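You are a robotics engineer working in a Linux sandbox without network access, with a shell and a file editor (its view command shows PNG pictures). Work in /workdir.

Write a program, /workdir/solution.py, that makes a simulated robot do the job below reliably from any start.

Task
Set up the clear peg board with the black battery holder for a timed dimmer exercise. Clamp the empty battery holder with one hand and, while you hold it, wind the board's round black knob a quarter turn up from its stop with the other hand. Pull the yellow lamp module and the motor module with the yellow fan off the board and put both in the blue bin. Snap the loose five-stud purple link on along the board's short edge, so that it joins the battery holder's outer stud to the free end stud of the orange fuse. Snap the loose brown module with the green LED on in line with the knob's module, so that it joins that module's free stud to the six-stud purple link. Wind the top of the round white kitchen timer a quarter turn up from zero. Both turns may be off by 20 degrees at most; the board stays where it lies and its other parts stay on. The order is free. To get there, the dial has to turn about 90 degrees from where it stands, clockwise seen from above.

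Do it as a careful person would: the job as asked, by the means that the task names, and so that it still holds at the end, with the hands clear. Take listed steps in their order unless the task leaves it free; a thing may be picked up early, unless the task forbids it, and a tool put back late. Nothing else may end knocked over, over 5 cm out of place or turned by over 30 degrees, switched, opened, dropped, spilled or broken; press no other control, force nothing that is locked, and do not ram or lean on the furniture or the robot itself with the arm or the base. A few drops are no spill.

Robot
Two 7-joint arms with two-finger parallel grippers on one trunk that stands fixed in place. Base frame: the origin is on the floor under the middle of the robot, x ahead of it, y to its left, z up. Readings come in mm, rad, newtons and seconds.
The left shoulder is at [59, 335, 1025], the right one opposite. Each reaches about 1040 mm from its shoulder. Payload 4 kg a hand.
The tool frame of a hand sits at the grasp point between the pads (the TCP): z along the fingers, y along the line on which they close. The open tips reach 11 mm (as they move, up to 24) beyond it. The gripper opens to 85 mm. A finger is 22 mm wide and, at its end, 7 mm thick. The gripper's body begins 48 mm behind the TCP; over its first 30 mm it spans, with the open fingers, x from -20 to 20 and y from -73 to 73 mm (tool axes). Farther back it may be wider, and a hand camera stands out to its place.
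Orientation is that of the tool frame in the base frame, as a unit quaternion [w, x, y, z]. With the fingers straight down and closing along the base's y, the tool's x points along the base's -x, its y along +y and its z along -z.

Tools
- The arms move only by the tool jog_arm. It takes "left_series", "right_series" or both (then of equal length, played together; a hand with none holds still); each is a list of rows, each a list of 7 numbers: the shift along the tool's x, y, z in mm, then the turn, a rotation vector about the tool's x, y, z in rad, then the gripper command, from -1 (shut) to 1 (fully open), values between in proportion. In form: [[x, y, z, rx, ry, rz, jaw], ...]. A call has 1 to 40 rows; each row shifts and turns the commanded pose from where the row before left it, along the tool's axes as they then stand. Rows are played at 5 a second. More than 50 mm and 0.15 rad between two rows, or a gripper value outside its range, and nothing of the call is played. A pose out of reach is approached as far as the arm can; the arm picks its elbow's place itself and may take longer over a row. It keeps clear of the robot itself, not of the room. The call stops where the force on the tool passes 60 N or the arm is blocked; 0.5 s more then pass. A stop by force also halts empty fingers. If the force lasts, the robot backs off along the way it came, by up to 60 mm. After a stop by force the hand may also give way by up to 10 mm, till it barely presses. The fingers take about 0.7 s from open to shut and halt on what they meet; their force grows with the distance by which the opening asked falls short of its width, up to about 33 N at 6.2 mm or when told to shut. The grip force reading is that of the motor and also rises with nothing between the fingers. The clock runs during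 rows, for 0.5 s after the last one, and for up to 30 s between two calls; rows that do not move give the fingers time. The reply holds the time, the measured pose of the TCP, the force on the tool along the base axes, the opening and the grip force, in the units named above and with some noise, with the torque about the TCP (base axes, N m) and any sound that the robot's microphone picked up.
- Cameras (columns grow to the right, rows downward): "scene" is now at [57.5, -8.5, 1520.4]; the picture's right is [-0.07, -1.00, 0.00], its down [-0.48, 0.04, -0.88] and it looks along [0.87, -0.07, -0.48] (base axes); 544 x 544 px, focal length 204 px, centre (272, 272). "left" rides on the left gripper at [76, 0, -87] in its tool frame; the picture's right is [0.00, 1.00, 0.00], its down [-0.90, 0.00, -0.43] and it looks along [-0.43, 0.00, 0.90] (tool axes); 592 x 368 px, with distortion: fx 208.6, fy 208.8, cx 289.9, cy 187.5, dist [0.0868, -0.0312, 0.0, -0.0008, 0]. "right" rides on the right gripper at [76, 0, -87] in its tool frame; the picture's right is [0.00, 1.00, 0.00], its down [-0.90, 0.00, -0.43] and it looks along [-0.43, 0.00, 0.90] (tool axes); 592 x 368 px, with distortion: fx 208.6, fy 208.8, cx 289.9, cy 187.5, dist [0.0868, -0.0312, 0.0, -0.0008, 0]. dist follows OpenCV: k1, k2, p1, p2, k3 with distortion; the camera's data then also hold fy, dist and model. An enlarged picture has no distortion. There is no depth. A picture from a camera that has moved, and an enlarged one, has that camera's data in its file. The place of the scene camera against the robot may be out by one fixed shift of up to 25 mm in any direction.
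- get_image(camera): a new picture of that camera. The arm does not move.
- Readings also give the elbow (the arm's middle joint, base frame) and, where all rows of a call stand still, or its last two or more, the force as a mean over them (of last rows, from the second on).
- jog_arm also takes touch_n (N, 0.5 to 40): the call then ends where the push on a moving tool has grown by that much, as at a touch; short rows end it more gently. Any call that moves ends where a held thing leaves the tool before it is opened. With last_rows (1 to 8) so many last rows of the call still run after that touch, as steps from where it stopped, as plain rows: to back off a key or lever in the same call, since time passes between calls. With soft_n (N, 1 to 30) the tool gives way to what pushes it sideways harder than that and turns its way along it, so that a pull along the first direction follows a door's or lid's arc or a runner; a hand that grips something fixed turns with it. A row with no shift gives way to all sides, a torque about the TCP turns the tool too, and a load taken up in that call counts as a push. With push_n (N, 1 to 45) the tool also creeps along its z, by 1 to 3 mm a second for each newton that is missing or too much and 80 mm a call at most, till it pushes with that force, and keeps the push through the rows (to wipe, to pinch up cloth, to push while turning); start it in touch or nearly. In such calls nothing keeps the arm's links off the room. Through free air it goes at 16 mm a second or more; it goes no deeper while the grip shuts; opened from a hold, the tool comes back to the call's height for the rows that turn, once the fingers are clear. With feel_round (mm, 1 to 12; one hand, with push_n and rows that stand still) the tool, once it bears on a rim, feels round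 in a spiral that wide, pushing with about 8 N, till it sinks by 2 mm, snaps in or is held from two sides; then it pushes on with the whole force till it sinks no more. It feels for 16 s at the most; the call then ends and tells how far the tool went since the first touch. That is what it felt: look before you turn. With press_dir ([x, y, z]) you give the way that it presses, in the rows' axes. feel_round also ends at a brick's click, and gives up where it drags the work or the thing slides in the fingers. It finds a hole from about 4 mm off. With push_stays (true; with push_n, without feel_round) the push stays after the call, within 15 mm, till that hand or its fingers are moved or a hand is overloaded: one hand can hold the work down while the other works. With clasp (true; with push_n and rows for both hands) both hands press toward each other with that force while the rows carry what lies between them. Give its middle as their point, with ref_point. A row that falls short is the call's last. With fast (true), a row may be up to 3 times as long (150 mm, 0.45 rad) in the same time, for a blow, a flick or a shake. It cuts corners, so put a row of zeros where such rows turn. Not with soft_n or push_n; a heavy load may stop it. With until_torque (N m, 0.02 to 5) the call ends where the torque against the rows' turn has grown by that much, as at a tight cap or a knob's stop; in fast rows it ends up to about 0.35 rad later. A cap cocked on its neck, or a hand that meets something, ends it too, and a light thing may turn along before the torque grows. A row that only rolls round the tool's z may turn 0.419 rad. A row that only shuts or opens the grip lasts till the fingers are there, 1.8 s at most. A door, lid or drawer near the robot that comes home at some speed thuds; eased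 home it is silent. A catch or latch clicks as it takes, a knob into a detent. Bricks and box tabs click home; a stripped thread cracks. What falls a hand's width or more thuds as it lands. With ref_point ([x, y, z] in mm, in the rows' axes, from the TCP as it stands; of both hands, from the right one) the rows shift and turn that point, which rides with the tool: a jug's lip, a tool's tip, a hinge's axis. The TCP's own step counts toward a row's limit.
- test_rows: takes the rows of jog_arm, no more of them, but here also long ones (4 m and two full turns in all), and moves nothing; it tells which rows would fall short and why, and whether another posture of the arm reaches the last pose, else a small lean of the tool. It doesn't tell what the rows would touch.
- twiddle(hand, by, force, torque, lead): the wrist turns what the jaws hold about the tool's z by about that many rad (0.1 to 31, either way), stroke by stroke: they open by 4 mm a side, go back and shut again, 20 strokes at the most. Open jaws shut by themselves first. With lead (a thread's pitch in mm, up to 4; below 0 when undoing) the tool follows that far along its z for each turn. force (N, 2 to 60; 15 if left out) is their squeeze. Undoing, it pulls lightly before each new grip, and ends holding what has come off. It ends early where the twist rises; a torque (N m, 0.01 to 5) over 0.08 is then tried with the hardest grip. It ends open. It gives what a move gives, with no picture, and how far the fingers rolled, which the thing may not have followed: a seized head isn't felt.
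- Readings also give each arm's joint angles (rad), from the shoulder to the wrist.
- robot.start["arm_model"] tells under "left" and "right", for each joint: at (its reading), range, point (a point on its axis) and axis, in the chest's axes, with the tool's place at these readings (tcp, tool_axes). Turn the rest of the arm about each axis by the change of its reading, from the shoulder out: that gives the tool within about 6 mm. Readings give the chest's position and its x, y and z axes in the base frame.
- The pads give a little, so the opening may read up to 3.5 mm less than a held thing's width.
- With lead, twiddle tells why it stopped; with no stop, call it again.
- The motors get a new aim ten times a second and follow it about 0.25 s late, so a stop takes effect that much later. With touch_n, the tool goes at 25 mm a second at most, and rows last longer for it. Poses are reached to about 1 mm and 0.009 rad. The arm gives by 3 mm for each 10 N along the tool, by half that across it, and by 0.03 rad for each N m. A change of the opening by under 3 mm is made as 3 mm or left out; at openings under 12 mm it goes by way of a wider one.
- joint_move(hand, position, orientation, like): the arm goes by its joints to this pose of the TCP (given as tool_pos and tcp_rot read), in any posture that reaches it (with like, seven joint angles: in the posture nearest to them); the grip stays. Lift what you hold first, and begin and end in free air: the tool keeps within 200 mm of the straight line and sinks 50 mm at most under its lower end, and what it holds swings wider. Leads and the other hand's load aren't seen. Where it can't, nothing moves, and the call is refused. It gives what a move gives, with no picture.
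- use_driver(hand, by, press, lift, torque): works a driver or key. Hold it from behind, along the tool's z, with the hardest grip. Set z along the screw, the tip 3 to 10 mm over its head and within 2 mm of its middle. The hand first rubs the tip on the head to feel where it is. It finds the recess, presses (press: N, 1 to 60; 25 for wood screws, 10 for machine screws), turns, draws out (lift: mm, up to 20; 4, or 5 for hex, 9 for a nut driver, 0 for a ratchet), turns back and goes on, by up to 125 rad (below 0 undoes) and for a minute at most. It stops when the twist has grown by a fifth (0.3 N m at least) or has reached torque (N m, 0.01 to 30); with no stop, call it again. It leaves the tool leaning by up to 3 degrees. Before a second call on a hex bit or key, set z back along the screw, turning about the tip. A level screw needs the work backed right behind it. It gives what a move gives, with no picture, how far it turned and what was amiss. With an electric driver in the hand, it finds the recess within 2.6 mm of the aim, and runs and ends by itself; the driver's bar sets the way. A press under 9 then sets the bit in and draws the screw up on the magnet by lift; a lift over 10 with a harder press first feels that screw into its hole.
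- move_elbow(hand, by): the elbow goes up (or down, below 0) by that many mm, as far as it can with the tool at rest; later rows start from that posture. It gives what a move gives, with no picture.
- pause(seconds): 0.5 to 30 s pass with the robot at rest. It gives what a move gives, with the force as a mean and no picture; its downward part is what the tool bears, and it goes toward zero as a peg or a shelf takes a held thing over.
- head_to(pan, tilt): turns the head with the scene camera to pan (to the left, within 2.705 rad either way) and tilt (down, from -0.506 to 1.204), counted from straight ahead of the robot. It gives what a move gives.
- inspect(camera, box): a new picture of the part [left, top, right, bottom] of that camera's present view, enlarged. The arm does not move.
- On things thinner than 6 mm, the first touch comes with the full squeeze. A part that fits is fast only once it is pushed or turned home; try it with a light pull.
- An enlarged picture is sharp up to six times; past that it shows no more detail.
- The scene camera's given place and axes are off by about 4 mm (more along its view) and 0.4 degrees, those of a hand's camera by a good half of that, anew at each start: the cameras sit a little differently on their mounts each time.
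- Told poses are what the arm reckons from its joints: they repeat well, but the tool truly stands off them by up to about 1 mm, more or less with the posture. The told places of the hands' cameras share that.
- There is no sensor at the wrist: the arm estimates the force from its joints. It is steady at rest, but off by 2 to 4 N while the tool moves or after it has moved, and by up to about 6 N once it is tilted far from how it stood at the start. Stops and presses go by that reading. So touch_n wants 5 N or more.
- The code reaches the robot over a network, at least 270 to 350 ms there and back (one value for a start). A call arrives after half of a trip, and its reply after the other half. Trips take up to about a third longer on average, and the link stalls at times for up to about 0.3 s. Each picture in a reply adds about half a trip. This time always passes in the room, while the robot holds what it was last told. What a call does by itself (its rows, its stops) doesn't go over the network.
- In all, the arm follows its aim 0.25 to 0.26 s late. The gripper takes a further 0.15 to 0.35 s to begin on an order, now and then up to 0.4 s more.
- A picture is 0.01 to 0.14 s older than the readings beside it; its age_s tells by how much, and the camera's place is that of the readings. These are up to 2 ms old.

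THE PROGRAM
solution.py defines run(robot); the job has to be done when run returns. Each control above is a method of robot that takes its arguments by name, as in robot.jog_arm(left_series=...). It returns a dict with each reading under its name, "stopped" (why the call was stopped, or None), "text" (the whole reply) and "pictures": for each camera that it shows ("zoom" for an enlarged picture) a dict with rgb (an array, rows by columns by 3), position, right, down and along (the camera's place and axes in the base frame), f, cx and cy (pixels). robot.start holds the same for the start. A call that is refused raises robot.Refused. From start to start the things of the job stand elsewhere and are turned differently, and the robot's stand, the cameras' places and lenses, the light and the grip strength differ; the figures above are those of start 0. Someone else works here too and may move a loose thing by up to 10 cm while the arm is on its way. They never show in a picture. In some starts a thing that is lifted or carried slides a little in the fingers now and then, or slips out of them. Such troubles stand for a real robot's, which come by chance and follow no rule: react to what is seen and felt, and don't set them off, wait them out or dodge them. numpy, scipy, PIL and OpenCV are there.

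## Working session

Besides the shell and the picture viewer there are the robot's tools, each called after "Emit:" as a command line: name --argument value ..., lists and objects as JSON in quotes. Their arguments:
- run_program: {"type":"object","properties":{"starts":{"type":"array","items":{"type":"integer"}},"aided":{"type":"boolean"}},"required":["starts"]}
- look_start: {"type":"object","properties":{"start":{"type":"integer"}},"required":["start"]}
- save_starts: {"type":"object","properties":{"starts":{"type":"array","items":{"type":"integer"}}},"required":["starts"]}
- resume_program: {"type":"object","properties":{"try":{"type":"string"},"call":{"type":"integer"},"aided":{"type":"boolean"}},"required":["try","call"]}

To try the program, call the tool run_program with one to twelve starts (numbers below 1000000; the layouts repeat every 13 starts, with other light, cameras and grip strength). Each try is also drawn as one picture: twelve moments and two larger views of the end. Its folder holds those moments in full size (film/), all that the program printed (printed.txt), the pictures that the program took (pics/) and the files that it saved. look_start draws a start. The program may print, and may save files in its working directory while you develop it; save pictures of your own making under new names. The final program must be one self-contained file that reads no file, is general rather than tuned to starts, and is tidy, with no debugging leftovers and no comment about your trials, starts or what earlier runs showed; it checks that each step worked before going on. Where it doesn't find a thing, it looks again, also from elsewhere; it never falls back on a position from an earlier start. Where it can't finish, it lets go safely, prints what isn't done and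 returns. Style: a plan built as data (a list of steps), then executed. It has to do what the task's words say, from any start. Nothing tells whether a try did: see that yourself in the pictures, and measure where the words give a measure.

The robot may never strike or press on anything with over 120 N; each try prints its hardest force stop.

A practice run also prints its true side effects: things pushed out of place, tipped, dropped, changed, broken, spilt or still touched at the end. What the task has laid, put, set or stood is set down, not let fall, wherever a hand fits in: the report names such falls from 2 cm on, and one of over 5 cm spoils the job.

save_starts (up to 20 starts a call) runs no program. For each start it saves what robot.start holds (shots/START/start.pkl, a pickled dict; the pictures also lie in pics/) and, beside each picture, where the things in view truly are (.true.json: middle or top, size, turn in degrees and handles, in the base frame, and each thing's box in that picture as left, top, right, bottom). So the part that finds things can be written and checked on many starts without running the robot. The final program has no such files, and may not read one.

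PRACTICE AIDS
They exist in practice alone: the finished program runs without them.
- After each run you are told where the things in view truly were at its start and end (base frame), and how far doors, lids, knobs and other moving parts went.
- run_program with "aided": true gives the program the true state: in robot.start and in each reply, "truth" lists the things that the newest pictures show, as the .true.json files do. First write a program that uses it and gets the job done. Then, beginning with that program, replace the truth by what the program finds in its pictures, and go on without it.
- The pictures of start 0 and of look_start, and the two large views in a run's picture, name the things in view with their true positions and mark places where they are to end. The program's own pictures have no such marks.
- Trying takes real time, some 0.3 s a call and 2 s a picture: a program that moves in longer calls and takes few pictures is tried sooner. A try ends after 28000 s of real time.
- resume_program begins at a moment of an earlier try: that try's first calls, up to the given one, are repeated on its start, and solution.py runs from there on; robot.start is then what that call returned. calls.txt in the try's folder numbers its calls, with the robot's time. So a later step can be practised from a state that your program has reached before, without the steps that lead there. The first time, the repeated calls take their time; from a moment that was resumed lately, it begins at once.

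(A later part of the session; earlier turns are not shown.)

```bash
cd /workdir/dev && cat a_head.py b_arm.py
```

```text
"""Sets up the peg board for a timed dimmer exercise.

The job is the list PLAN at the end of this file. The head camera finds the things, a hand
camera measures each again just before it is touched, and every step checks its own result.
Lengths are in mm and angles in degrees unless a comment says otherwise.
"""
import itertools
import math
from collections import Counter, namedtuple
from contextlib import contextmanager
from functools import partial

import cv2
import numpy as np
from scipy.optimize import differential_evolution, least_squares
from scipy.spatial.distance import cdist
from scipy.spatial.transform import Rotation


class Trouble(Exception):
    """A step cannot go on as it was begun."""


# ---------------------------------------------------------------- geometry

UP = np.array([0.0, 0.0, 1.0])
DOWNWARD = np.diag([1.0, -1.0, -1.0])


def first(option):
    return option[0]


def wrap(angle):
    return (angle + 180.0) % 360.0 - 180.0


def turn(axis, angle):
    return Rotation.from_euler(axis, angle, degrees=True).as_matrix()


def bearing(vector):
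    return math.degrees(math.atan2(vector[1], vector[0]))


def attitude(heading, pitch=0.0):
    """Tool axes: camera side toward `heading`, fingers leaning that way by `pitch`."""
    return turn("z", heading) @ DOWNWARD @ turn("y", pitch)


def lean_and_heading(axes):
    """Split tool axes into a lean (a rotation vector) and the heading under it."""
    normal = np.cross(-UP, axes[:, 2])
    size = np.linalg.norm(normal)
    lean = normal * math.atan2(size, -axes[2, 2]) / max(size, 1e-9)
    return lean, bearing((Rotation.from_rotvec(-lean).as_matrix() @ axes)[:, 0])


class Pose(namedtuple("Pose", "at axes")):
    """A frame: its origin, and its axes as columns."""

    def point(self, local):
        return self.at + np.asarray(local, float) @ self.axes.T

    def local(self, point):
        return (np.asarray(point, float) - self.at) @ self.axes

    def times(self, other):
        return Pose(self.point(other.at), self.axes @ other.axes)

    def inverse(self):
        return Pose(self.local(np.zeros(3)), self.axes.T)

    def raised(self, height):
        return Pose(self.at + UP * height, self.axes)

    def turned(self, angle):
        return Pose(self.at, turn("z", angle) @ self.axes)

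    def backed(self, distance):
        return Pose(self.at - self.axes[:, 2] * distance, self.axes)


class Place(namedtuple("Place", "x y z yaw")):
    """Where a thing stands: the middle of its underside and its turn."""

    @property
    def pose(self):
        return Pose(np.array(self[:3], float), turn("z", self.yaw))

    def point(self, local):
        return self.pose.point(local)

    def local(self, point):
        return self.pose.local(point)

    def child(self, x, y, z, yaw=0.0):
        return Place(*self.point([x, y, z]), wrap(self.yaw + yaw))

    def distance(self, other):
        return math.hypot(self.x - other.x, self.y - other.y)


def between(start, end, step, swing=None):
    """Poses after `start` up to `end`, turning about the vertical by `swing`."""
    lean0, heading0 = lean_and_heading(start.axes)
    lean1, heading1 = lean_and_heading(end.axes)
    if swing is None:
        swing = wrap(heading1 - heading0)
    angle = math.radians(abs(swing)) + np.linalg.norm(lean1 - lean0)
    count = max(1, math.ceil(max(np.linalg.norm(end.at - start.at) / step, angle / 0.13)))
    return [Pose(start.at + t * (end.at - start.at),
                 Rotation.from_rotvec(lean0 + t * (lean1 - lean0)).as_matrix() @ attitude(heading0 + t * swing))
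            for t in np.arange(1, count + 1) / count]


def block(x0, x1, y0, y1, z0, z1, step=math.inf):
    """Points along the edges of a box; its corners alone if no step is given."""
    lines = [np.linspace(low, high, max(2, math.ceil((high - low) / step) + 1))
             for low, high in ((x0, x1), (y0, y1), (z0, z1))]
    points = np.array(list(itertools.product(*lines)))
    return points[((points == [x0, y0, z0]) | (points == [x1, y1, z1])).sum(axis=1) >= 2]


def rings(circles, count):
    """Points on circles about the z axis, each given as radius and height."""
    angles = np.arange(count) * 2 * math.pi / count
    return np.array([(radius * math.cos(a), radius * math.sin(a), z) for radius, z in circles for a in angles])


def gap(points, obstacles):
    """The least distance from the points to any of the boxes, each given with its place."""
    least = math.inf
    for place, box in obstacles:
        local = place.local(points)
        outside = np.maximum(np.maximum(box.min(axis=0) - local, local - box.max(axis=0)), 0.0)
        least = min(least, np.linalg.norm(outside, axis=-1).min())
    return least


def least_of(cost, searches, crowd, rounds):
    """The best result of several searches for the least cost, each within its own bounds."""
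    return min((differential_evolution(cost, bounds, popsize=crowd, maxiter=rounds, tol=0.002, mutation=(0.4, 0.8),
                                       recombination=0.9, seed=seed, polish=False, vectorized=True, updating="deferred")
                for seed, bounds in enumerate(searches)), key=lambda result: result.fun)


# ---------------------------------------------------------------- the things of the job

# A pattern is a thing seen from above: patches of (colour, weight, x0, x1, y0, y1) at one height.
# It must score `least`; with `partly` one of its colours may be hidden.
Pattern = namedtuple("Pattern", "height turns partly least patches")
# A face is a set of points on a part, or several sets for what can spin, that shows from one side or from all.
# Its colour counts as far as it fits better than by `chance`.
Face = namedtuple("Face", "colour weight normal points chance", defaults=[0.0])
# A pinch is a point on a part, the part's axis along which the fingers close on it, the size of what they
# enclose, how unsure that hold is, and the part's own boxes that the fingers have to avoid.
Pinch = namedtuple("Pinch", "point axis size risk avoid", defaults=[()])
Thing = namedtuple("Thing", "name pattern shape")
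Part = namedtuple("Part", "name pattern shape faces width studs seat pinches")


def flanks(colour, weight, x0, x1, y0, y1):
    """A patch and its opposite across the thing's middle."""
    return [(colour, weight, x0, x1, y0, y1), (colour, weight, -x1, -x0, -y1, -y0)]


def grid(xs, ys, zs):
    return np.array(list(itertools.product(xs, ys, zs)), float)


def plate_pinches(width, end, *avoid):
    """Pinches by a plate's edges and by its faces, from its middle out to `end`."""
    return [Pinch((0, along, STUD_TOP / 2), axis, (width, 0, STUD_TOP), abs(along), avoid)
            for axis, last in ((0, end), (2, end + 7)) for along in (0, 14, -14, last, -last)]


def stud_pinches(width):
    """Pinches for a plate that lies close by the board, over whose edge one finger has to pass."""
    return [Pinch((0, along, STUD_TOP), 0, (width, 0, STUD_TOP), 150) for along in (28, -28)]


def module_faces(colour, weight):
    """The pale plate of a module with its coloured top."""
    along = range(-30, 31, 10)
    return [Face(colour, weight, UP, grid((-6.5, 6.5), (-33, -27, -20, -14, 14, 20, 27, 33), [PLATE]), 0.25),
            Face("white", 0.3, UP, grid([0], (-30, -26, 26, 30), [9]), 0.25),
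            Face("white", 0.8, -UP, grid((-8, 0, 8), (-33, -20, -7, 7, 20, 33), [2.5]), 0.25),
            Face("white", -0.3, -UP, grid((-15, 15), along, [2.5])),
            Face("white", -0.15, -UP, grid((-4, 4), (-43, 43), [2.5])),
            *[Face("white", 0.4, [side, 0, 0], grid([11 * side], along, [5]), 0.25) for side in (1, -1)]]


WORK_AREA = Place(680.0, 0.0, 900.0, 0.0)     # where the search begins; the height is measured
WORK_HALF = (390.0, 660.0)
DESK_LAMP = [(WORK_AREA, block(-70, 420, 430, 900, 305, 600))]   # the space that is left to its shade
PLATE, STUD_TOP, STUD_RADIUS = 7.0, 10.0, 4.3   # of every snap part, from its underside
UPPER_LEVEL = 12.2                              # underside of a part that is snapped onto others

BOARD_MODULES = [block(x - 12, x + 12, -96, -16, 0, 11) for x in (-14, 42, 98)]
BOARD = Thing("peg board", Pattern(14.0, 360, True, 0.3, [
    ("purple", 0.7, 0, 84, 22, 34), ("purple", 0.2, -48, -28, 22, 34), ("purple", 0.6, -72, -12, -90, -78),
    ("purple", 0.6, 40, 100, -90, -78), ("orange", 0.7, -134, -80, -93, -75), ("black", 0.4, -134, -62, 20, 78)]),
    [block(-140, 140, -98, 98, 0, 5), block(-137, -59, 17, 81, 0, 26), block(-49, 105, 21, 35, 0, 11),
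     block(-137, -59, -95, -73, 0, 13), block(-77, -7, -91, -77, 0, 20), block(35, 105, -91, -77, 0, 20),
     *BOARD_MODULES, *[block(x - 8, x + 8, -65, -47, 0, top) for x, top in ((-14, 22), (42, 31), (98, 24))]])
BOARD_STUDS = np.array([(x, 28, 12.0) for x in (-126, -70, -42, 14, 42, 70)] + [(-126, -84, 12.0), (42, -28, 12.0)]
                       + [(x, -84, 19.4) for x in (-70, -42, -14, 42, 70, 98)])
BOARD_LINKS = [block(-54, 110, 17, 39, 5, 15), block(-82, -2, -95, -73, 12, 22), block(30, 110, -95, -73, 12, 22)]
PROBE_STUDS = [(42.0, 28.0, 15.0), (-42.0, -84.0, 22.2), (70.0, -84.0, 22.2)]
HOLDER, HOLDER_WIDTH = (-98.0, 49.0, 19.0), 59.0
KNOB = (42.0, -56.0, 31.0)                      # the middle of its top
PRESS_SPOTS = [(70.0, -84.0, 22.2), (-98.0, 28.0, 12.0), (42.0, -84.0, 22.2), (98.0, -84.0, 22.2),
               (14.0, 28.0, 15.0), (-14.0, -28.0, 15.0), (98.0, -28.0, 15.0)]

MODULE, MODULE_STUDS = block(-11, 11, -39, 39, 0, PLATE, 26), grid([0], (-28, 28), [PLATE])
MODULE_WIDTH, LINK_WIDTH = 22.6, 13.3
BULB, MOTOR, PROPELLER = block(-7, 7, -7, 7, 0, 33), block(-10, 10, -10, 10, 0, 38), rings([(30, 33), (30, 42)], 8)
YELLOW_SPOT = Pattern(20.0, 1, True, 0.12, [
    ("yellow", 1.0, -15, 15, -15, 15), *flanks("yellow", -2, -60, 60, 50, 70), *flanks("yellow", -2, 50, 70, -60, 60)])
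PALE_UNDERSIDE = Pattern(8.0, 180, False, 0.5, [
    ("white", 1.0, -8, 8, -35, 35), *flanks("white", -0.6, 15, 23, -35, 35), *flanks("white", -0.6, -8, 8, 44, 52),
    *flanks("wood", 0.4, 15, 23, -35, 35), *flanks("wood", 0.2, -8, 8, 44, 52)])
STRIPES = (-43, -41, -15, -13, 13, 15, 41, 43)    # along a link's top
BLADES = np.array([np.vstack([grid((8, 15, 22, 28), (-3, 3), [38]) @ turn("z", spin + blade) for blade in (0, 120, 240)])
                   for spin in range(0, 120, 15)])
LAMP = Part(
    "lamp module", YELLOW_SPOT, [MODULE, BULB],
    [*module_faces("yellow", 1.4), Face("yellow", -0.4, UP, grid((-13, 13), range(-30, 31, 10), [PLATE])),
     Face("wood", -0.3, None, grid((-2, 2), (-2, 2), (13, 20, 27))),
     Face("white", 0.4, None, grid((-2, 2), (-2, 2), (15, 24, 28)), 0.25)],
    MODULE_WIDTH, MODULE_STUDS, (-14, 0),
    plate_pinches(MODULE_WIDTH, 27, BULB) + [Pinch((0, 0, 19), axis, (16, 16, 22), 14) for axis in (0, 1)])
FAN = Part(
    "fan module", YELLOW_SPOT, [MODULE, PROPELLER, MOTOR],
    [*module_faces("black", 0.4), Face("yellow", 1.0, None, BLADES), Face("yellow", -0.6, None, rings([(40, 38)], 16)),
     Face("wood", -0.3, None, grid((-4, 4), (-4, 4), (13, 20, 26)))],
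    MODULE_WIDTH, MODULE_STUDS, (98, 0),
    [*plate_pinches(MODULE_WIDTH, 27, PROPELLER, MOTOR), Pinch((0, 0, 21), 2, (MODULE_WIDTH, 0, 42), 16),
     *[Pinch((0, 0, 35), axis, (62, 62, 20), 150) for axis in (0, 1)]])
LINK = Part(
    "five-stud link",
    Pattern(PLATE, 180, True, 0.3, [("purple", 1.0, -5, 5, -62, 62), *flanks("purple", -0.4, -5, 5, 66, 84),
                                    *flanks("purple", -0.4, 12, 20, -62, 62)]),
    [block(-6.5, 6.5, -63, 63, 0, PLATE, 21)],
    [Face("purple", 1.0, None, grid((-4.5, 4.5), (-49, -35, -21, -7, 7, 21, 35, 49), [5.5])),
     Face("purple", -0.4, None, grid((-11, 11), range(-56, 57, 14), [5.5])),
     *[Face("purple", -0.5 * side, side * UP, grid((-2, 2), STRIPES, [5 + 2 * side]), 0.65) for side in (1, -1)],
     *[Face("white", 0.4, side * UP, grid((-2, 2), range(-56, 57, 28), [5 + 3.5 * side])) for side in (1, -1)]],
    LINK_WIDTH, grid([0], range(-56, 57, 28), [PLATE]), (-126, -28),
    plate_pinches(LINK_WIDTH, 50) + stud_pinches(LINK_WIDTH))
LED = Part(
    "LED module",
    Pattern(PLATE, 180, False, 0.3, [("brown", 1.4, -9, 9, -36, 36), *flanks("brown", -0.5, 14, 22, -36, 36),
                                     ("green", 40, -9, 9, -24, 24)]),
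    [MODULE],
    [*module_faces("brown", 1.2), Face("brown", -0.4, UP, grid((-11, 11), range(-30, 31, 10), [PLATE])),
     Face("green", 0.3, UP, grid([0], (-15, 15), [9])[:, None])],
    MODULE_WIDTH, MODULE_STUDS, (42, 0), plate_pinches(MODULE_WIDTH, 27) + stud_pinches(MODULE_WIDTH))

BIN_SHAPE = [block(-74, -68, -117, 115, 0, 125), block(68, 74, -117, 115, 0, 125),
             block(-74, 74, 103, 115, 0, 125), block(-74, 74, -117, 115, 0, 65)]
BIN_FLOOR, BIN_RIM = 4.0, 125.0
BIN_MOUTH = np.vstack([block(-78, 78, -120, 120, BIN_RIM, BIN_RIM), block(-78, 78, -120, -120, 60, 60)])
BLUE_BIN, RED_BIN = (Thing(colour + " bin", Pattern(60.0, 1, False, 0.4, [
    (colour, 1.0, -80, 80, -60, 60), ("wood", 0.6, -150, 0, 150, 200), ("wood", 0.6, -150, 0, -200, -150)]),
    BIN_SHAPE) for colour in ("blue", "red"))

DIAL_RADIUS, DIAL_GRIP = 31.0, 43.5
DIAL_SHAPE = [rings([(DIAL_RADIUS, 35.5), (DIAL_RADIUS, 52), (29.5, 57), (26, 60), (22, 61)], 48)]
TIMER = Thing("kitchen timer", Pattern(58.0, 1, False, 0.4, [
    ("white", 1.0, -20, 20, -20, 20), *flanks("white", -0.4, -20, 20, 38, 50), ("white", -0.4, 36, 48, -20, 20),
    *flanks("wood", 0.5, -40, 40, 38, 50)]), [block(-29, 29, -29, 29, 0, 61)])


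def room_in_bin(local):
    """The least distance to the bin's walls for sets of points in its frame; below 0 in a wall."""
    x, y, z = np.moveaxis(local, -1, 0)
    inside = np.minimum(np.minimum(67 - abs(x), 103 - y), np.maximum(y + 108, z - 65))
    return np.maximum(np.maximum(z - BIN_RIM, -118 - y), inside).min(axis=-1)


# ---------------------------------------------------------------- arms

UPPER_ARM, FOREARM, HAND = 420.7, 314.3, 309.5
STRETCH = 728.0                                   # farthest use of shoulder to wrist
ELBOW_LIMIT, WRIST_LIMIT, ROLL_LIMIT = 2.45, 1.99, 2.9   # rad, with a reserve
ELBOW_OUT = 0.2                                   # rad, the elbow's usual lean
HOME_JOINTS = [-0.53, -0.09, 0.0, 1.52, 0.0, 1.71, 0.52]
GUARD, TOUCH = 8.0, 5.0                           # N: an obstacle, a touch that is meant

# A held part, its pose in the tool frame, its width between the fingers, and the hand's pose when it took it.
Load = namedtuple("Load", "part hold width taken")


def fingertip(opening):
    """How far the fingers reach beyond the grasp point."""
    return float(np.interp(opening, [0, 35, 62, 85], [24.0, 23.3, 19.0, 11.0]))


def hand_points(opening):
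    """Points on the outside of a hand, in its tool frame."""
    inner, tip = opening / 2, fingertip(opening)
    knuckle = np.linspace([17, inner + 33, -22], [17, 67 + 0.1 * opening, -74], 6)
    finger = np.vstack([block(-11, 11, inner, inner + 9, tip - 8, tip, 12),
                        block(-11, 11, inner, inner + 13, -18, tip - 14, 14), knuckle, knuckle * [-1, 1, 1]])
    return np.vstack([finger, finger * [1, -1, 1], block(-20, 20, -42, 42, -105, -48, 21),
                      block(-55, -40, -16, 16, -121, -85, 16), block(66, 98, -13, 13, -117, -86, 32),
                      block(38, 76, -45, 45, -165, -143, 45), rings([(38, z) for z in range(-105, -250, -14)], 12)])


def gripped(part, lying, pose, width):
    """The load of a hand that shuts on a part at a pose; the pads centre the part and line it up."""
    hold = pose.inverse().times(lying)
    axis = np.argmax(np.abs(hold.axes[1]))
    across = hold.axes[:, axis]
    axes = Rotation.align_vectors([[0.0, np.sign(across[1]), 0.0]], [across])[0].as_matrix() @ hold.axes
    pinched = hold.local([0.0, 0.0, fingertip(width) - 3])
    if axis < 2:
        pinched[axis] = 0.0
    return Load(part, Pose(hold.point(pinched) * [1, 0, 1] - axes @ pinched, axes), width, pose)


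class Arm:
    """One arm: its reach, its commanded pose and its moves."""

    def __init__(self, robot, name, sounds, astray):
        self.robot, self.name, self.sounds, self.astray = robot, name, sounds, astray
        self.side = 1 if name == "left" else -1
        self.shoulder = np.array(robot.start["chest position"]) + [60.0, 330.0 * self.side, 0.0]
        self.home = Pose(self.shoulder + [240.0, 140.0 * self.side, 155.0], attitude(0.0))
        self.reading = robot.start
        self.pose = self.measured
        self.opening = 85.0
        self.level = WORK_AREA.z                  # the bench's height as this arm reckons it
        self.load = None

    @property
    def measured(self):
        w, x, y, z = self.reading[self.name + "_tcp_rot"]
        return Pose(np.array(self.reading[self.name + "_tool_pos"], float), Rotation.from_quat([x, y, z, w]).as_matrix())

    @property
    def width(self):
        return self.reading[self.name + "_width"]

    def body(self):
        """Points on the hand and on what it holds, in the tool frame."""
        if not self.load:
            return hand_points(self.opening)
        return np.vstack([hand_points(self.load.width), self.load.hold.point(np.vstack(self.load.part.shape))])

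    def outward(self, point):
        return bearing(np.asarray(point)[:3] - self.shoulder)

    def leaned(self, axes, point, angle):
        """The axes leaned so that the fingers point away from the shoulder."""
        heading = self.outward(point)
        return turn("z", heading) @ turn("y", -angle) @ turn("z", -heading) @ axes

    def elbow_and_wrist(self, pose):
        wrist = pose.backed(HAND).at
        span = np.linalg.norm(wrist - self.shoulder)
        if not 250.0 < span <= STRETCH:
            return None
        along = (wrist - self.shoulder) / span
        foot = (UPPER_ARM ** 2 - FOREARM ** 2 + span ** 2) / (2 * span)
        up = UP - along * along[2]
        up /= np.linalg.norm(up)
        out = math.cos(ELBOW_OUT) * up + math.sin(ELBOW_OUT) * self.side * np.cross(up, along)
        return self.shoulder + foot * along + math.sqrt(UPPER_ARM ** 2 - foot ** 2) * out, wrist

    def bends(self, pose):
        """The angles (rad) of elbow, wrist and roll for a pose; None beyond the stretch or by the desk lamp."""
        joints = self.elbow_and_wrist(pose)
        if joints is None or gap(np.vstack([np.linspace(*joints, 6), pose.backed(170).at]), DESK_LAMP) < 70:
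            return None
        elbow, wrist = joints
        upper, fore = (elbow - self.shoulder) / UPPER_ARM, (wrist - elbow) / FOREARM
        x, y, z = fore @ pose.axes
        return math.acos(min(upper @ fore, 1.0)), math.acos(np.clip(z, -1.0, 1.0)), -math.atan2(y, x)

    def reaches(self, *poses):
        """Whether the arm can go through these poses with no joint at its end."""
        bends = [self.bends(pose) for pose in poses]
        if None in bends:
            return False
        bends = np.unwrap(bends, axis=0)
        return bool(np.all(np.abs(bends) <= [ELBOW_LIMIT, WRIST_LIMIT, ROLL_LIMIT]))

    def spheres(self, pose):
        """The arm from its elbow on as centres and radii."""
        elbow, wrist = self.elbow_and_wrist(pose) or [pose.backed(HAND).at] * 2
        limb = np.vstack([np.linspace(elbow, wrist, 10), np.linspace(wrist, pose.backed(240).at, 3)])
        hand = pose.point(self.body())
        return np.vstack([limb, hand]), np.repeat([52.0, 0.0], [len(limb), len(hand)])

    def gap_to(self, other, other_pose, poses):
        """The least distance to the other arm along some poses of this one."""
        other_points, other_radii = other.spheres(other_pose)
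        return min((cdist(points, other_points) - radii[:, None] - other_radii).min()
                   for points, radii in map(self.spheres, poses))

    def drawn_in(self, pose):
        """The pose, moved level toward the shoulder as far as the reach demands."""
        toward = -turn("z", self.outward(pose.at))[:, 0]
        for distance in np.arange(0.0, 400.0, 4.0):
            trial = Pose(pose.at + toward * distance, pose.axes)
            bends = self.bends(trial)
            if bends is not None and bends[1] < WRIST_LIMIT:
                return trial
        return pose

    def route(self, goal, height):
        """Poses to the goal by way of `height`, turning the way that the wrist allows."""
        out, over = (self.drawn_in(pose.raised(max(0.0, height - pose.at[2]))) for pose in (self.pose, goal))
        swing = wrap(lean_and_heading(goal.axes)[1] - lean_and_heading(self.pose.axes)[1])
        routes = []
        for way in (swing, swing - math.copysign(360.0, swing)):
            poses = between(self.pose, out, 30.0) + between(out, over, 35.0, way) + between(over, goal, 30.0)
            poses = [self.drawn_in(pose) for pose in poses[:-1]] + [goal]
            rolls = np.unwrap([bends[2] for bends in map(self.bends, [self.pose] + poses) if bends])
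            routes.append((abs(rolls[-1]) + 0.001 * abs(way), poses))
        return min(routes, key=first)[1]

    def rows(self, poses):
        jaw = float(np.clip(self.opening / 42.5 - 1.0, -1.0, 1.0))
        rows = []
        for last, pose in zip([self.pose] + poses, poses):
            shift = last.local(pose.at)
            spin = Rotation.from_matrix(last.axes.T @ pose.axes).as_rotvec()
            count = max(1, math.ceil(max(np.linalg.norm(shift) / 48.0, np.linalg.norm(spin) / 0.145)))
            for part in range(count):
                back = Rotation.from_rotvec(-spin * part / count)
                rows.append([*map(float, back.apply(shift / count)), *map(float, spin / count), jaw])
        return rows

    def jog(self, rows, **options):
        self.reading = self.robot.jog_arm(**{self.name + "_series": rows}, **options)
        for line in self.reading["text"].splitlines():
            if line.startswith("heard"):
                self.sounds.update({sound: line.count(sound) for sound in ("pop", "snap")})
        return self.reading["stopped"]

    def follow(self, poses, **options):
        """Go through the poses. True if a touch that was asked for ended the move."""
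        while poses:
            batch = poses[:30]
            while len(self.rows(batch)) > 40:
                batch.pop()
            stopped = self.jog(self.rows(batch), **options)
            short = "out of reach" in self.reading["text"]
            self.pose = self.measured if stopped or short else batch[-1]
            if self.load and self.width < 2.5:
                part, self.load = self.load.part, None
                self.astray[part.name] = Place(*self.pose.at, 0.0)
                raise Trouble("the %s slipped out of the fingers" % part.name)
            if stopped and "as much as was asked" in stopped:
                return True
            if stopped and "left the tool" in stopped:
                nearest = np.argmin([np.linalg.norm(pose.at - self.pose.at) for pose in batch])
                poses = poses[min(nearest + 1, len(poses) - 1):]
            elif stopped:
                raise Trouble("the %s arm stopped: %s" % (self.name, stopped))
            elif np.linalg.norm(self.pose.at - batch[-1].at) > 4:
                raise Trouble("the %s arm fell short" % self.name)
            else:
                poses = poses[len(batch):]
        return False

    def untwist(self):
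        """At home, undo the twist that reaches leave in the upper arm: it takes the shoulder toward its end."""
        if abs(self.reading[self.name + "_joint angles"][2]) > 0.35:
            self.reading = self.robot.joint_move(
                hand=self.name, position=self.home.at.tolist(), orientation=[0.0, 1.0, 0.0, 0.0], like=HOME_JOINTS)
            self.pose = self.measured

    def line(self, pose, step=20.0, **options):
        return self.follow(between(self.pose, pose, step), **options)

    def grip(self, *openings):
        """Take the fingers to each opening in turn: a halt just short of a thing spares it the jolt."""
        for self.opening in openings:
            self.follow([self.pose] * 2)

    def push(self, force, rows=None, **options):
        """Push along the fingers, standing still unless rows are given."""
        stopped = self.jog(rows or self.rows([self.pose] * 7), push_n=force, **options)
        self.pose = self.measured
        if stopped:
            raise Trouble("the %s arm stopped: %s" % (self.name, stopped))

    def feel(self, pose, force):
        """Go to a pose. True if something is in the way; a light touch has to repeat, for the reading jumps."""
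        back, last = self.pose.at - pose.at, np.full(3, math.inf)
        for _ in range(4):
            if not self.line(pose, 5.0, touch_n=force) or np.linalg.norm(self.pose.at - pose.at) < 3:
                return False
            if force > TOUCH or np.linalg.norm(self.pose.at - last) < 3:
                break
            last = self.pose.at
            self.line(Pose(last + 5 * back / np.linalg.norm(back), self.pose.axes))
        return True

    @contextmanager
    def visit(self, pose, opening, touch=False):
        """Go in to a pose, feeling for obstacles, and always come out again the same way.

        With `touch` the move may end early on something; the block is told whether it did.
        """
        outside = self.pose
        try:
            touched = self.feel(pose, TOUCH if touch else GUARD)
            if touched and not touch:
                raise Trouble("the %s hand met something on its way in" % self.name)
            yield touched
        finally:
            if not self.load and self.opening != opening:
                self.grip(opening)
            self.line(outside, 12.0)
            self.pose = self.measured
```

```bash
cd /workdir/dev && cat c_vision.py
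```

```text
# ---------------------------------------------------------------- pictures

def ramp(values, low, high):
    return np.clip((values - low) / (high - low), 0.0, 1.0)


def colours(rgb):
    """How well each pixel fits each colour, from 0 to 1."""
    log = np.log(rgb + 8.0)
    red, blue = log[..., 0] - log[..., 1], log[..., 2] - log[..., 1]
    bright = rgb.max(axis=-1)
    lit = ramp(bright, 25, 42)
    neutral = ramp(np.hypot(red - 0.02, blue + 0.03), 0.19, 0.09)
    return {
        "purple": ramp(red, 0.12, 0.22) * ramp(blue, -0.10, 0.03) * ramp(red - blue, 0.6, 0.4) * lit,
        "orange": ramp(red, 0.30, 0.42) * ramp(blue, -0.18, -0.30) * ramp(bright, 70, 100),
        "brown": ramp(red, 0.18, 0.25) * ramp(abs(blue + 0.46), 0.26, 0.14) * ramp(bright, 140, 115) * lit,
        "yellow": ramp(blue, -0.55, -0.8) * ramp(red, 0.45, 0.35),
        "green": ramp(red, -0.05, -0.2) * ramp(blue, -0.05, -0.15) * lit,
        "blue": ramp(blue - red, 0.05, 0.25),
        "red": ramp(red, 0.45, 0.65) * ramp(blue, -0.35, -0.25),
        "black": ramp(bright, 75, 50) * neutral,
        "white": ramp(bright, 70, 95) * neutral,
        "wood": ramp(np.hypot(red - 0.15, blue + 0.26), 0.18, 0.12) * lit,
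    }


def white_balance(rgb):
    """Gains for a camera's red, green and blue that give the bench in its picture the usual tint of wood."""
    wood = rgb[colours(rgb.astype(np.float32))["wood"] > 0.9] + 8.0
    if len(wood) < 2000:
        return np.ones(3)
    return np.exp(np.clip([0.15, 0.0, -0.24] - np.median(np.log(wood / wood[:, [1]]), axis=0), -0.07, 0.07))


class View:
    """An undistorted picture; `mount` corrects the told place and axes of its camera."""

    def __init__(self, picture, mount):
        self.picture, self.mount = picture, mount
        self.rgb = picture["rgb"]
        told = np.column_stack([picture[name] for name in ("right", "down", "along")])
        self.position = picture["position"] + told @ mount[:3]
        self.axes = told @ Rotation.from_rotvec(mount[3:], degrees=True).as_matrix()

    def pixels(self, points):
        seen = (np.asarray(points, float) - self.position) @ self.axes
        centre = [self.picture["cx"] - 0.5, self.picture["cy"] - 0.5]
        return self.picture["f"] * seen[..., :2] / np.maximum(seen[..., 2:], 1.0) + centre

    def meet(self, pixels, height):
        """Where the rays through the pixels meet a level."""
        flat = (np.asarray(pixels, float) + 0.5 - [self.picture["cx"], self.picture["cy"]]) / self.picture["f"]
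        rays = flat @ self.axes[:, :2].T + self.axes[:, 2]
        return self.position + rays * ((height - self.position[2]) / rays[..., 2])[..., None]

    def sample(self, points):
        """The colours at a sheet of points, and how far inside the picture each lies."""
        at = self.pixels(points).astype(np.float32)
        inside = np.minimum(at, np.array(self.rgb.shape[1::-1], np.float32) - 1 - at).min(axis=-1)
        rgb = cv2.remap(self.rgb, at, None, cv2.INTER_LINEAR, borderMode=cv2.BORDER_REPLICATE)
        return rgb.astype(np.float32), inside

    def outline(self, place, shape, scale=1.0):
        """The pixels that a shape of convex pieces covers."""
        mask = np.zeros([int(size * scale) for size in self.rgb.shape[:2]], np.uint8)
        for piece in shape:
            corners = (self.pixels(place.point(piece)) + 0.5) * scale - 0.5
            hull = cv2.convexHull(np.rint(np.clip(corners, -5e3, 5e3) * 16).astype(np.int32))
            cv2.fillConvexPoly(mask, hull, 1, shift=4)
        return mask

    def without(self, things, colour=None):
        """The view with some things, or one colour of theirs, painted over in a blue that no part has."""
        rgb = self.rgb.copy()
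        for place, shape in things:
            covered = self.outline(place, shape) > 0
            if colour:
                covered[covered] = colours(rgb[covered])[colour] > 0.05
            rgb[covered] = 0, 0, 255
        return View(dict(self.picture, rgb=rgb), self.mount)


def sheet(place, half_x, half_y, height, step):
    """A level grid of points about a place; columns run along its x, rows along its y."""
    x, y = np.meshgrid(*(step * np.arange(-(half // step), half // step + 1) for half in (half_x, half_y)))
    return place.point(np.stack([x, y, np.full_like(x, height, dtype=float)], axis=-1))


def mosaic(views, points):
    """The colours at a sheet of points, each from the view that has it best."""
    rgb = np.zeros(points.shape, np.float32)
    best = np.zeros(points.shape[:2], np.float32)
    for view in views:
        sampled, inside = view.sample(points)
        better = inside > best
        rgb[better], best[better] = sampled[better], inside[better]
    return rgb, best > 0


def match(views, pattern, around, half, step, yaws):
    """The place near `around` that best fits a colour pattern, and its score up to 1."""
    points = sheet(around._replace(yaw=0.0), *half, pattern.height, step)
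    rgb, seen = mosaic(views, points)
    maps = {name: (fit * seen).astype(np.float32) for name, fit in colours(rgb).items()}
    outlines = [np.array([[x0, y0], [x1, y0], [x1, y1], [x0, y1]]) / step for _, _, x0, x1, y0, y1 in pattern.patches]
    radius = int(max(np.linalg.norm(outline, axis=1).max() for outline in outlines)) + 2
    best = -np.inf, None
    for yaw in yaws:
        kernels = {}
        for (colour, weight, *_), outline in zip(pattern.patches, outlines):
            patch = np.zeros((2 * radius + 1,) * 2, np.float32)
            corners = outline @ turn("z", yaw)[:2, :2].T + radius
            cv2.fillConvexPoly(patch, np.rint(corners * 16).astype(np.int32), 1.0, shift=4)
            kernels[colour] = kernels.get(colour, 0) + patch * (weight / patch.sum())
        fits = [cv2.filter2D(maps[colour], -1, kernel, borderType=cv2.BORDER_CONSTANT)
                for colour, kernel in kernels.items()]
        scores = np.mean(fits, axis=0) if pattern.partly else np.sqrt(np.prod(np.clip(fits, 0.0, 1.0), axis=0))
        index = np.unravel_index(np.argmax(scores), scores.shape)
        if scores[index] > best[0]:
            best = float(scores[index]), Place(*points[index][:2], around.z, wrap(yaw))
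    return best


def find(views, pattern, around, half):
    """Match a pattern in every turn, then more finely about the best place."""
    score, place = match(views, pattern, around, half, 3.0, np.arange(0.0, pattern.turns, 6.0))
    if score < pattern.least / 2:
        return score, place
    size = max(abs(edge) for patch in pattern.patches for edge in patch[2:]) * 1.3 + 15
    return match(views, pattern, place, (size, size), 1.5, place.yaw + np.arange(-4.5, 5.0, 1.5))


def stud_pixel(view, point, within):
    """The pixel of the bright round stud near a point, or None."""
    step, radius = 0.4, 14
    points = sheet(Place(*point, 0.0), *[within + radius * step + 1.0] * 2, 0.0, step)
    rgb, inside = view.sample(points)
    if inside[tuple(np.array(inside.shape) // 2)] < 8:
        return None
    pale = cv2.GaussianBlur(np.log(rgb.min(axis=-1) + 20.0), (0, 0), 1.0)
    down, right = np.gradient(pale / step)
    size = np.hypot(right, down) + 0.06
    y, x = np.mgrid[-radius:radius + 1, -radius:radius + 1].astype(np.float32) * step
    distance = np.hypot(x, y) + 1e-6
    ring = np.exp(-0.5 * ((distance - STUD_RADIUS) / 0.4) ** 2)
    ring /= -ring.sum() * distance
    scores = (cv2.matchTemplate(right / size, ring * x, cv2.TM_CCORR)
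              + cv2.matchTemplate(down / size, ring * y, cv2.TM_CCORR))
    row, column = np.unravel_index(np.argmax(scores), scores.shape)
    if scores[row, column] < 0.35 or not (0 < row < len(scores) - 1 and 0 < column < len(scores) - 1):
        return None
    peak = scores[row - 1:row + 2, column - 1:column + 2]
    fine = [0.5 * (a - c) / (a - 2 * b + c) * step for a, b, c in (peak[1], peak[:, 1])]
    return view.pixels(points[row + radius, column + radius] + [*fine, 0.0])


def sight_studs(view, place, studs, within):
    """Those of the studs that show in the view, and their pixels."""
    found = [(stud, stud_pixel(view, place.point(stud), within)) for stud in studs]
    found = [pair for pair in found if pair[1] is not None]
    return (np.reshape([stud for stud, _ in found], (-1, 3)), np.reshape([pixel for _, pixel in found], (-1, 2)))


def stud_errors(view, place, studs, pixels):
    points = place.point(studs)
    return (view.meet(pixels, points[:, 2]) - points)[:, :2]


def fit_studs(view, starts, studs, least, height_doubt=0.1):
    """The place, refined from one of the starts, on which most studs agree; None if fewer than `least` do."""
    def refine(start):
        place = start
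        for within in (5.0, 4.0, 2.5):
            seen = sight_studs(view, place, studs, within)
            if len(seen[0]) < least:
                return 0, None
            place = Place(*least_squares(
                lambda values: np.append(stud_errors(view, Place(*values), *seen), (values[2] - start.z) / height_doubt),
                place, loss="soft_l1", f_scale=0.5).x)
        return np.count_nonzero(np.linalg.norm(stud_errors(view, place, *seen), axis=1) < 1.6), place

    count, place = max(map(refine, starts), key=first)
    return place if count >= least else None


def fit_board(view, place, studs, least, height_doubt=0.1):
    """Like fit_studs; the board's colours leave its place along its length in some doubt."""
    return fit_studs(view, [place.child(shift, 0, 0) for shift in (0, -7, 7)], studs, least, height_doubt)


def adjust(sightings, board, doubt):
    """The camera's mount correction and the board's place that best explain the sighted studs.

    `doubt` tells how far the six parts of the mount and the four of the place may be out.
    """
    doubt = np.array(doubt, float)

    def split(values):
        return values[:6] * doubt[:6], Place(*(np.array(board) + values[6:] * doubt[6:]))

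    def errors(values):
        mount, place = split(values)
        misses = np.concatenate([stud_errors(View(picture, mount), place, studs, pixels).ravel()
                                 for picture, studs, pixels in sightings]) / 0.6
        return np.concatenate([np.arcsinh(misses), values])

    return split(least_squares(errors, np.zeros(10)).x)


def fit_outline(views, colour, shape, starts, first_step):
    """The place at which a shape best covers its colour, and how well its rim fits, up to 1."""
    def evidence(view):
        rgb = cv2.GaussianBlur(view.rgb.astype(np.float32), (0, 0), 0.8)
        fits = colours(rgb)
        return fits[colour] - (1 - fits[colour]) * ramp(rgb.max(axis=-1), 45, 70)

    def climb(place, steps, scale):
        images = [cv2.resize(image, [int(size * scale) for size in image.shape[::-1]], interpolation=cv2.INTER_AREA)
                  for image in evidences]

        def cover(trial):
            return sum(float(image[view.outline(trial, shape, scale) > 0].sum()) for view, image in zip(views, images))

        best = cover(place), place
        for step in steps:
            for _ in range(12):
                trial = max((cover(moved), moved) for moved in (Place(*(best[1] + step * move)) for move in moves))
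                if trial[0] <= best[0]:
                    break
                best = trial
        return best

    evidences = [evidence(view) for view in views]
    moves = np.array([[1, 0, 0, 0], [0, 1, 0, 0], [0, 0, 0, 0.5]])[:2 if len(shape) == 1 else 3]
    moves = np.vstack([moves, -moves])
    _, place = max(climb(start, [first_step, first_step / 2, first_step / 4], 0.35) for start in starts)
    _, place = climb(place, [4.0, 2.0, 1.0, 0.5], 1.0)
    within, without = [], []
    for view, image in zip(views, evidences):
        mask, ring = view.outline(place, shape), np.ones((13, 13), np.uint8)
        within += [image[(mask > 0) & (cv2.erode(mask, ring) == 0)]]
        without += [image[(mask == 0) & (cv2.dilate(mask, ring) > 0)]]
    within, without = np.concatenate(within), np.concatenate(without)
    return (within.mean() - without.mean()) / 2 if min(len(within), len(without)) > 200 else 0.0, place


def fit_pose(views, part, rough):
    """How well a part's faces fit the views, and its pose near a rough place, tilted as it may be."""
    def blurred(view):
        blur = 1.2 * view.picture["f"] / np.linalg.norm(view.position - rough.pose.at)
        return {name: cv2.GaussianBlur(fit, (0, 0), blur) for name, fit in colours(view.rgb.astype(np.float32)).items()}

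    def poses(values):
        axes = Rotation.from_euler("ZXY", values[3:].T, degrees=True).as_matrix()
        return rough.pose.at + values[:3].T - axes @ [0.0, 0.0, 0.6 * height], axes

    def misfit(values):
        at, axes = poses(values)
        score = 0.02 * np.minimum((axes[:, 2] @ part.shape[0].T).min(axis=1) + at[:, 2] - rough.z + 1, 0.0)
        for colour, weight, normal, points, chance in part.faces:
            world = np.einsum("kij,snj->ksni", axes, points.reshape(-1, *points.shape[-2:])) + at[:, None, None]
            fits = []
            for view, fit in zip(views, maps):
                pixels = view.pixels(world).astype(np.float32).reshape(len(at), -1, 2)
                fit = cv2.remap(fit[colour], pixels, None, cv2.INTER_LINEAR).reshape(world.shape[:3]).mean(axis=2)
                rays, facing = view.position - at, np.ones(len(at))
                if normal is not None:
                    facing = np.sum(axes @ normal * rays, axis=1) / np.linalg.norm(rays, axis=1)
                fits.append((fit - chance) * ramp(facing, 0.0, 0.4)[:, None])
            score += weight * np.mean(fits, axis=0).max(axis=1)
        return -score

    maps, height = [blurred(view) for view in views], np.vstack(part.shape)[:, 2].max()
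    rolls = [(-25, 25)] * 3 + [(20, 75)] + [(70, 130), (130, 200)] * 2
    best = least_of(misfit, [[(-45, 45), (-45, 45), (0, 60), (-185, 185), (-40, 40), roll] for roll in rolls], 25, 150)
    at, axes = poses(best.x[:, None])
    return -best.fun, Pose(at[0], axes[0])


def knob_top(view, point):
    """The middle of the knob's top near a point and the bearing of its white line, or None."""
    step, radius = 0.15, 47
    points = sheet(Place(*point, 0.0), 12.5, 12.5, 0.0, step)
    grey = view.sample(points)[0].mean(axis=-1)
    grey -= 0.6 * cv2.morphologyEx(grey, cv2.MORPH_OPEN, cv2.getStructuringElement(cv2.MORPH_ELLIPSE, (19, 19)))
    middles = points[radius:-radius, radius:-radius]
    aside = np.linalg.norm(middles - point, axis=-1)
    y, x = np.mgrid[-radius:radius + 1, -radius:radius + 1].astype(np.float32) * step
    disc = (np.hypot(x, y) < radius * step).astype(np.float32)
    total, squares = (cv2.matchTemplate(image, disc, cv2.TM_CCORR) for image in (grey, grey ** 2))
    spread = np.sqrt(np.maximum(squares - total ** 2 / disc.sum(), 0.0) + disc.sum())
    fits = []
    for angle in range(-180, 180, 2):
        cos, sin = math.cos(math.radians(angle)), math.sin(math.radians(angle))
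        line = ramp(abs(x * cos + y * sin - 3.5), 3.3, 3.0) * ramp(abs(y * cos - x * sin), 0.8, 0.5)
        line = disc * (line - line.sum() / disc.sum())
        scores = cv2.matchTemplate(grey, line / np.linalg.norm(line), cv2.TM_CCORR) / spread - 0.02 * aside
        _, likeness, _, (column, row) = cv2.minMaxLoc(scores)
        fits.append((likeness, angle, row, column))
    likeness, angle, row, column = max(fits)
    return (middles[row, column], angle) if likeness > 0.7 else None


def dial_scale(view, timer):
    """The marks on the side of the dial that faces the camera, unrolled in half degrees."""
    angles = np.radians(bearing(view.position - timer.pose.at) + np.arange(-60.0, 60.0, 0.5))
    around, height = np.meshgrid(angles, np.arange(36.5, 50.0, 0.5))
    rgb, _ = view.sample(timer.pose.at + np.stack([DIAL_RADIUS * np.cos(around), DIAL_RADIUS * np.sin(around), height], -1))
    grey = np.log(rgb.mean(axis=-1) + 4.0)
    return cv2.GaussianBlur(grey, (0, 0), 1.0) - cv2.GaussianBlur(grey, (61, 1), 14.0)


def dial_shift(before, after, most):
    """How far the marks have moved clockwise between two unrolled scales, or None."""
    scores = []
    for shift in range(-8, int(2 * most)):
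        old, new = before[2:-2, max(shift, 0):][:, :before.shape[1] - abs(shift)], after[:, max(-shift, 0):]
        scores.append((cv2.matchTemplate(new[:, :old.shape[1]], old, cv2.TM_CCOEFF_NORMED).max(), shift / 2))
    likeness, angle = max(scores)
    return angle if likeness > 0.45 else None
```

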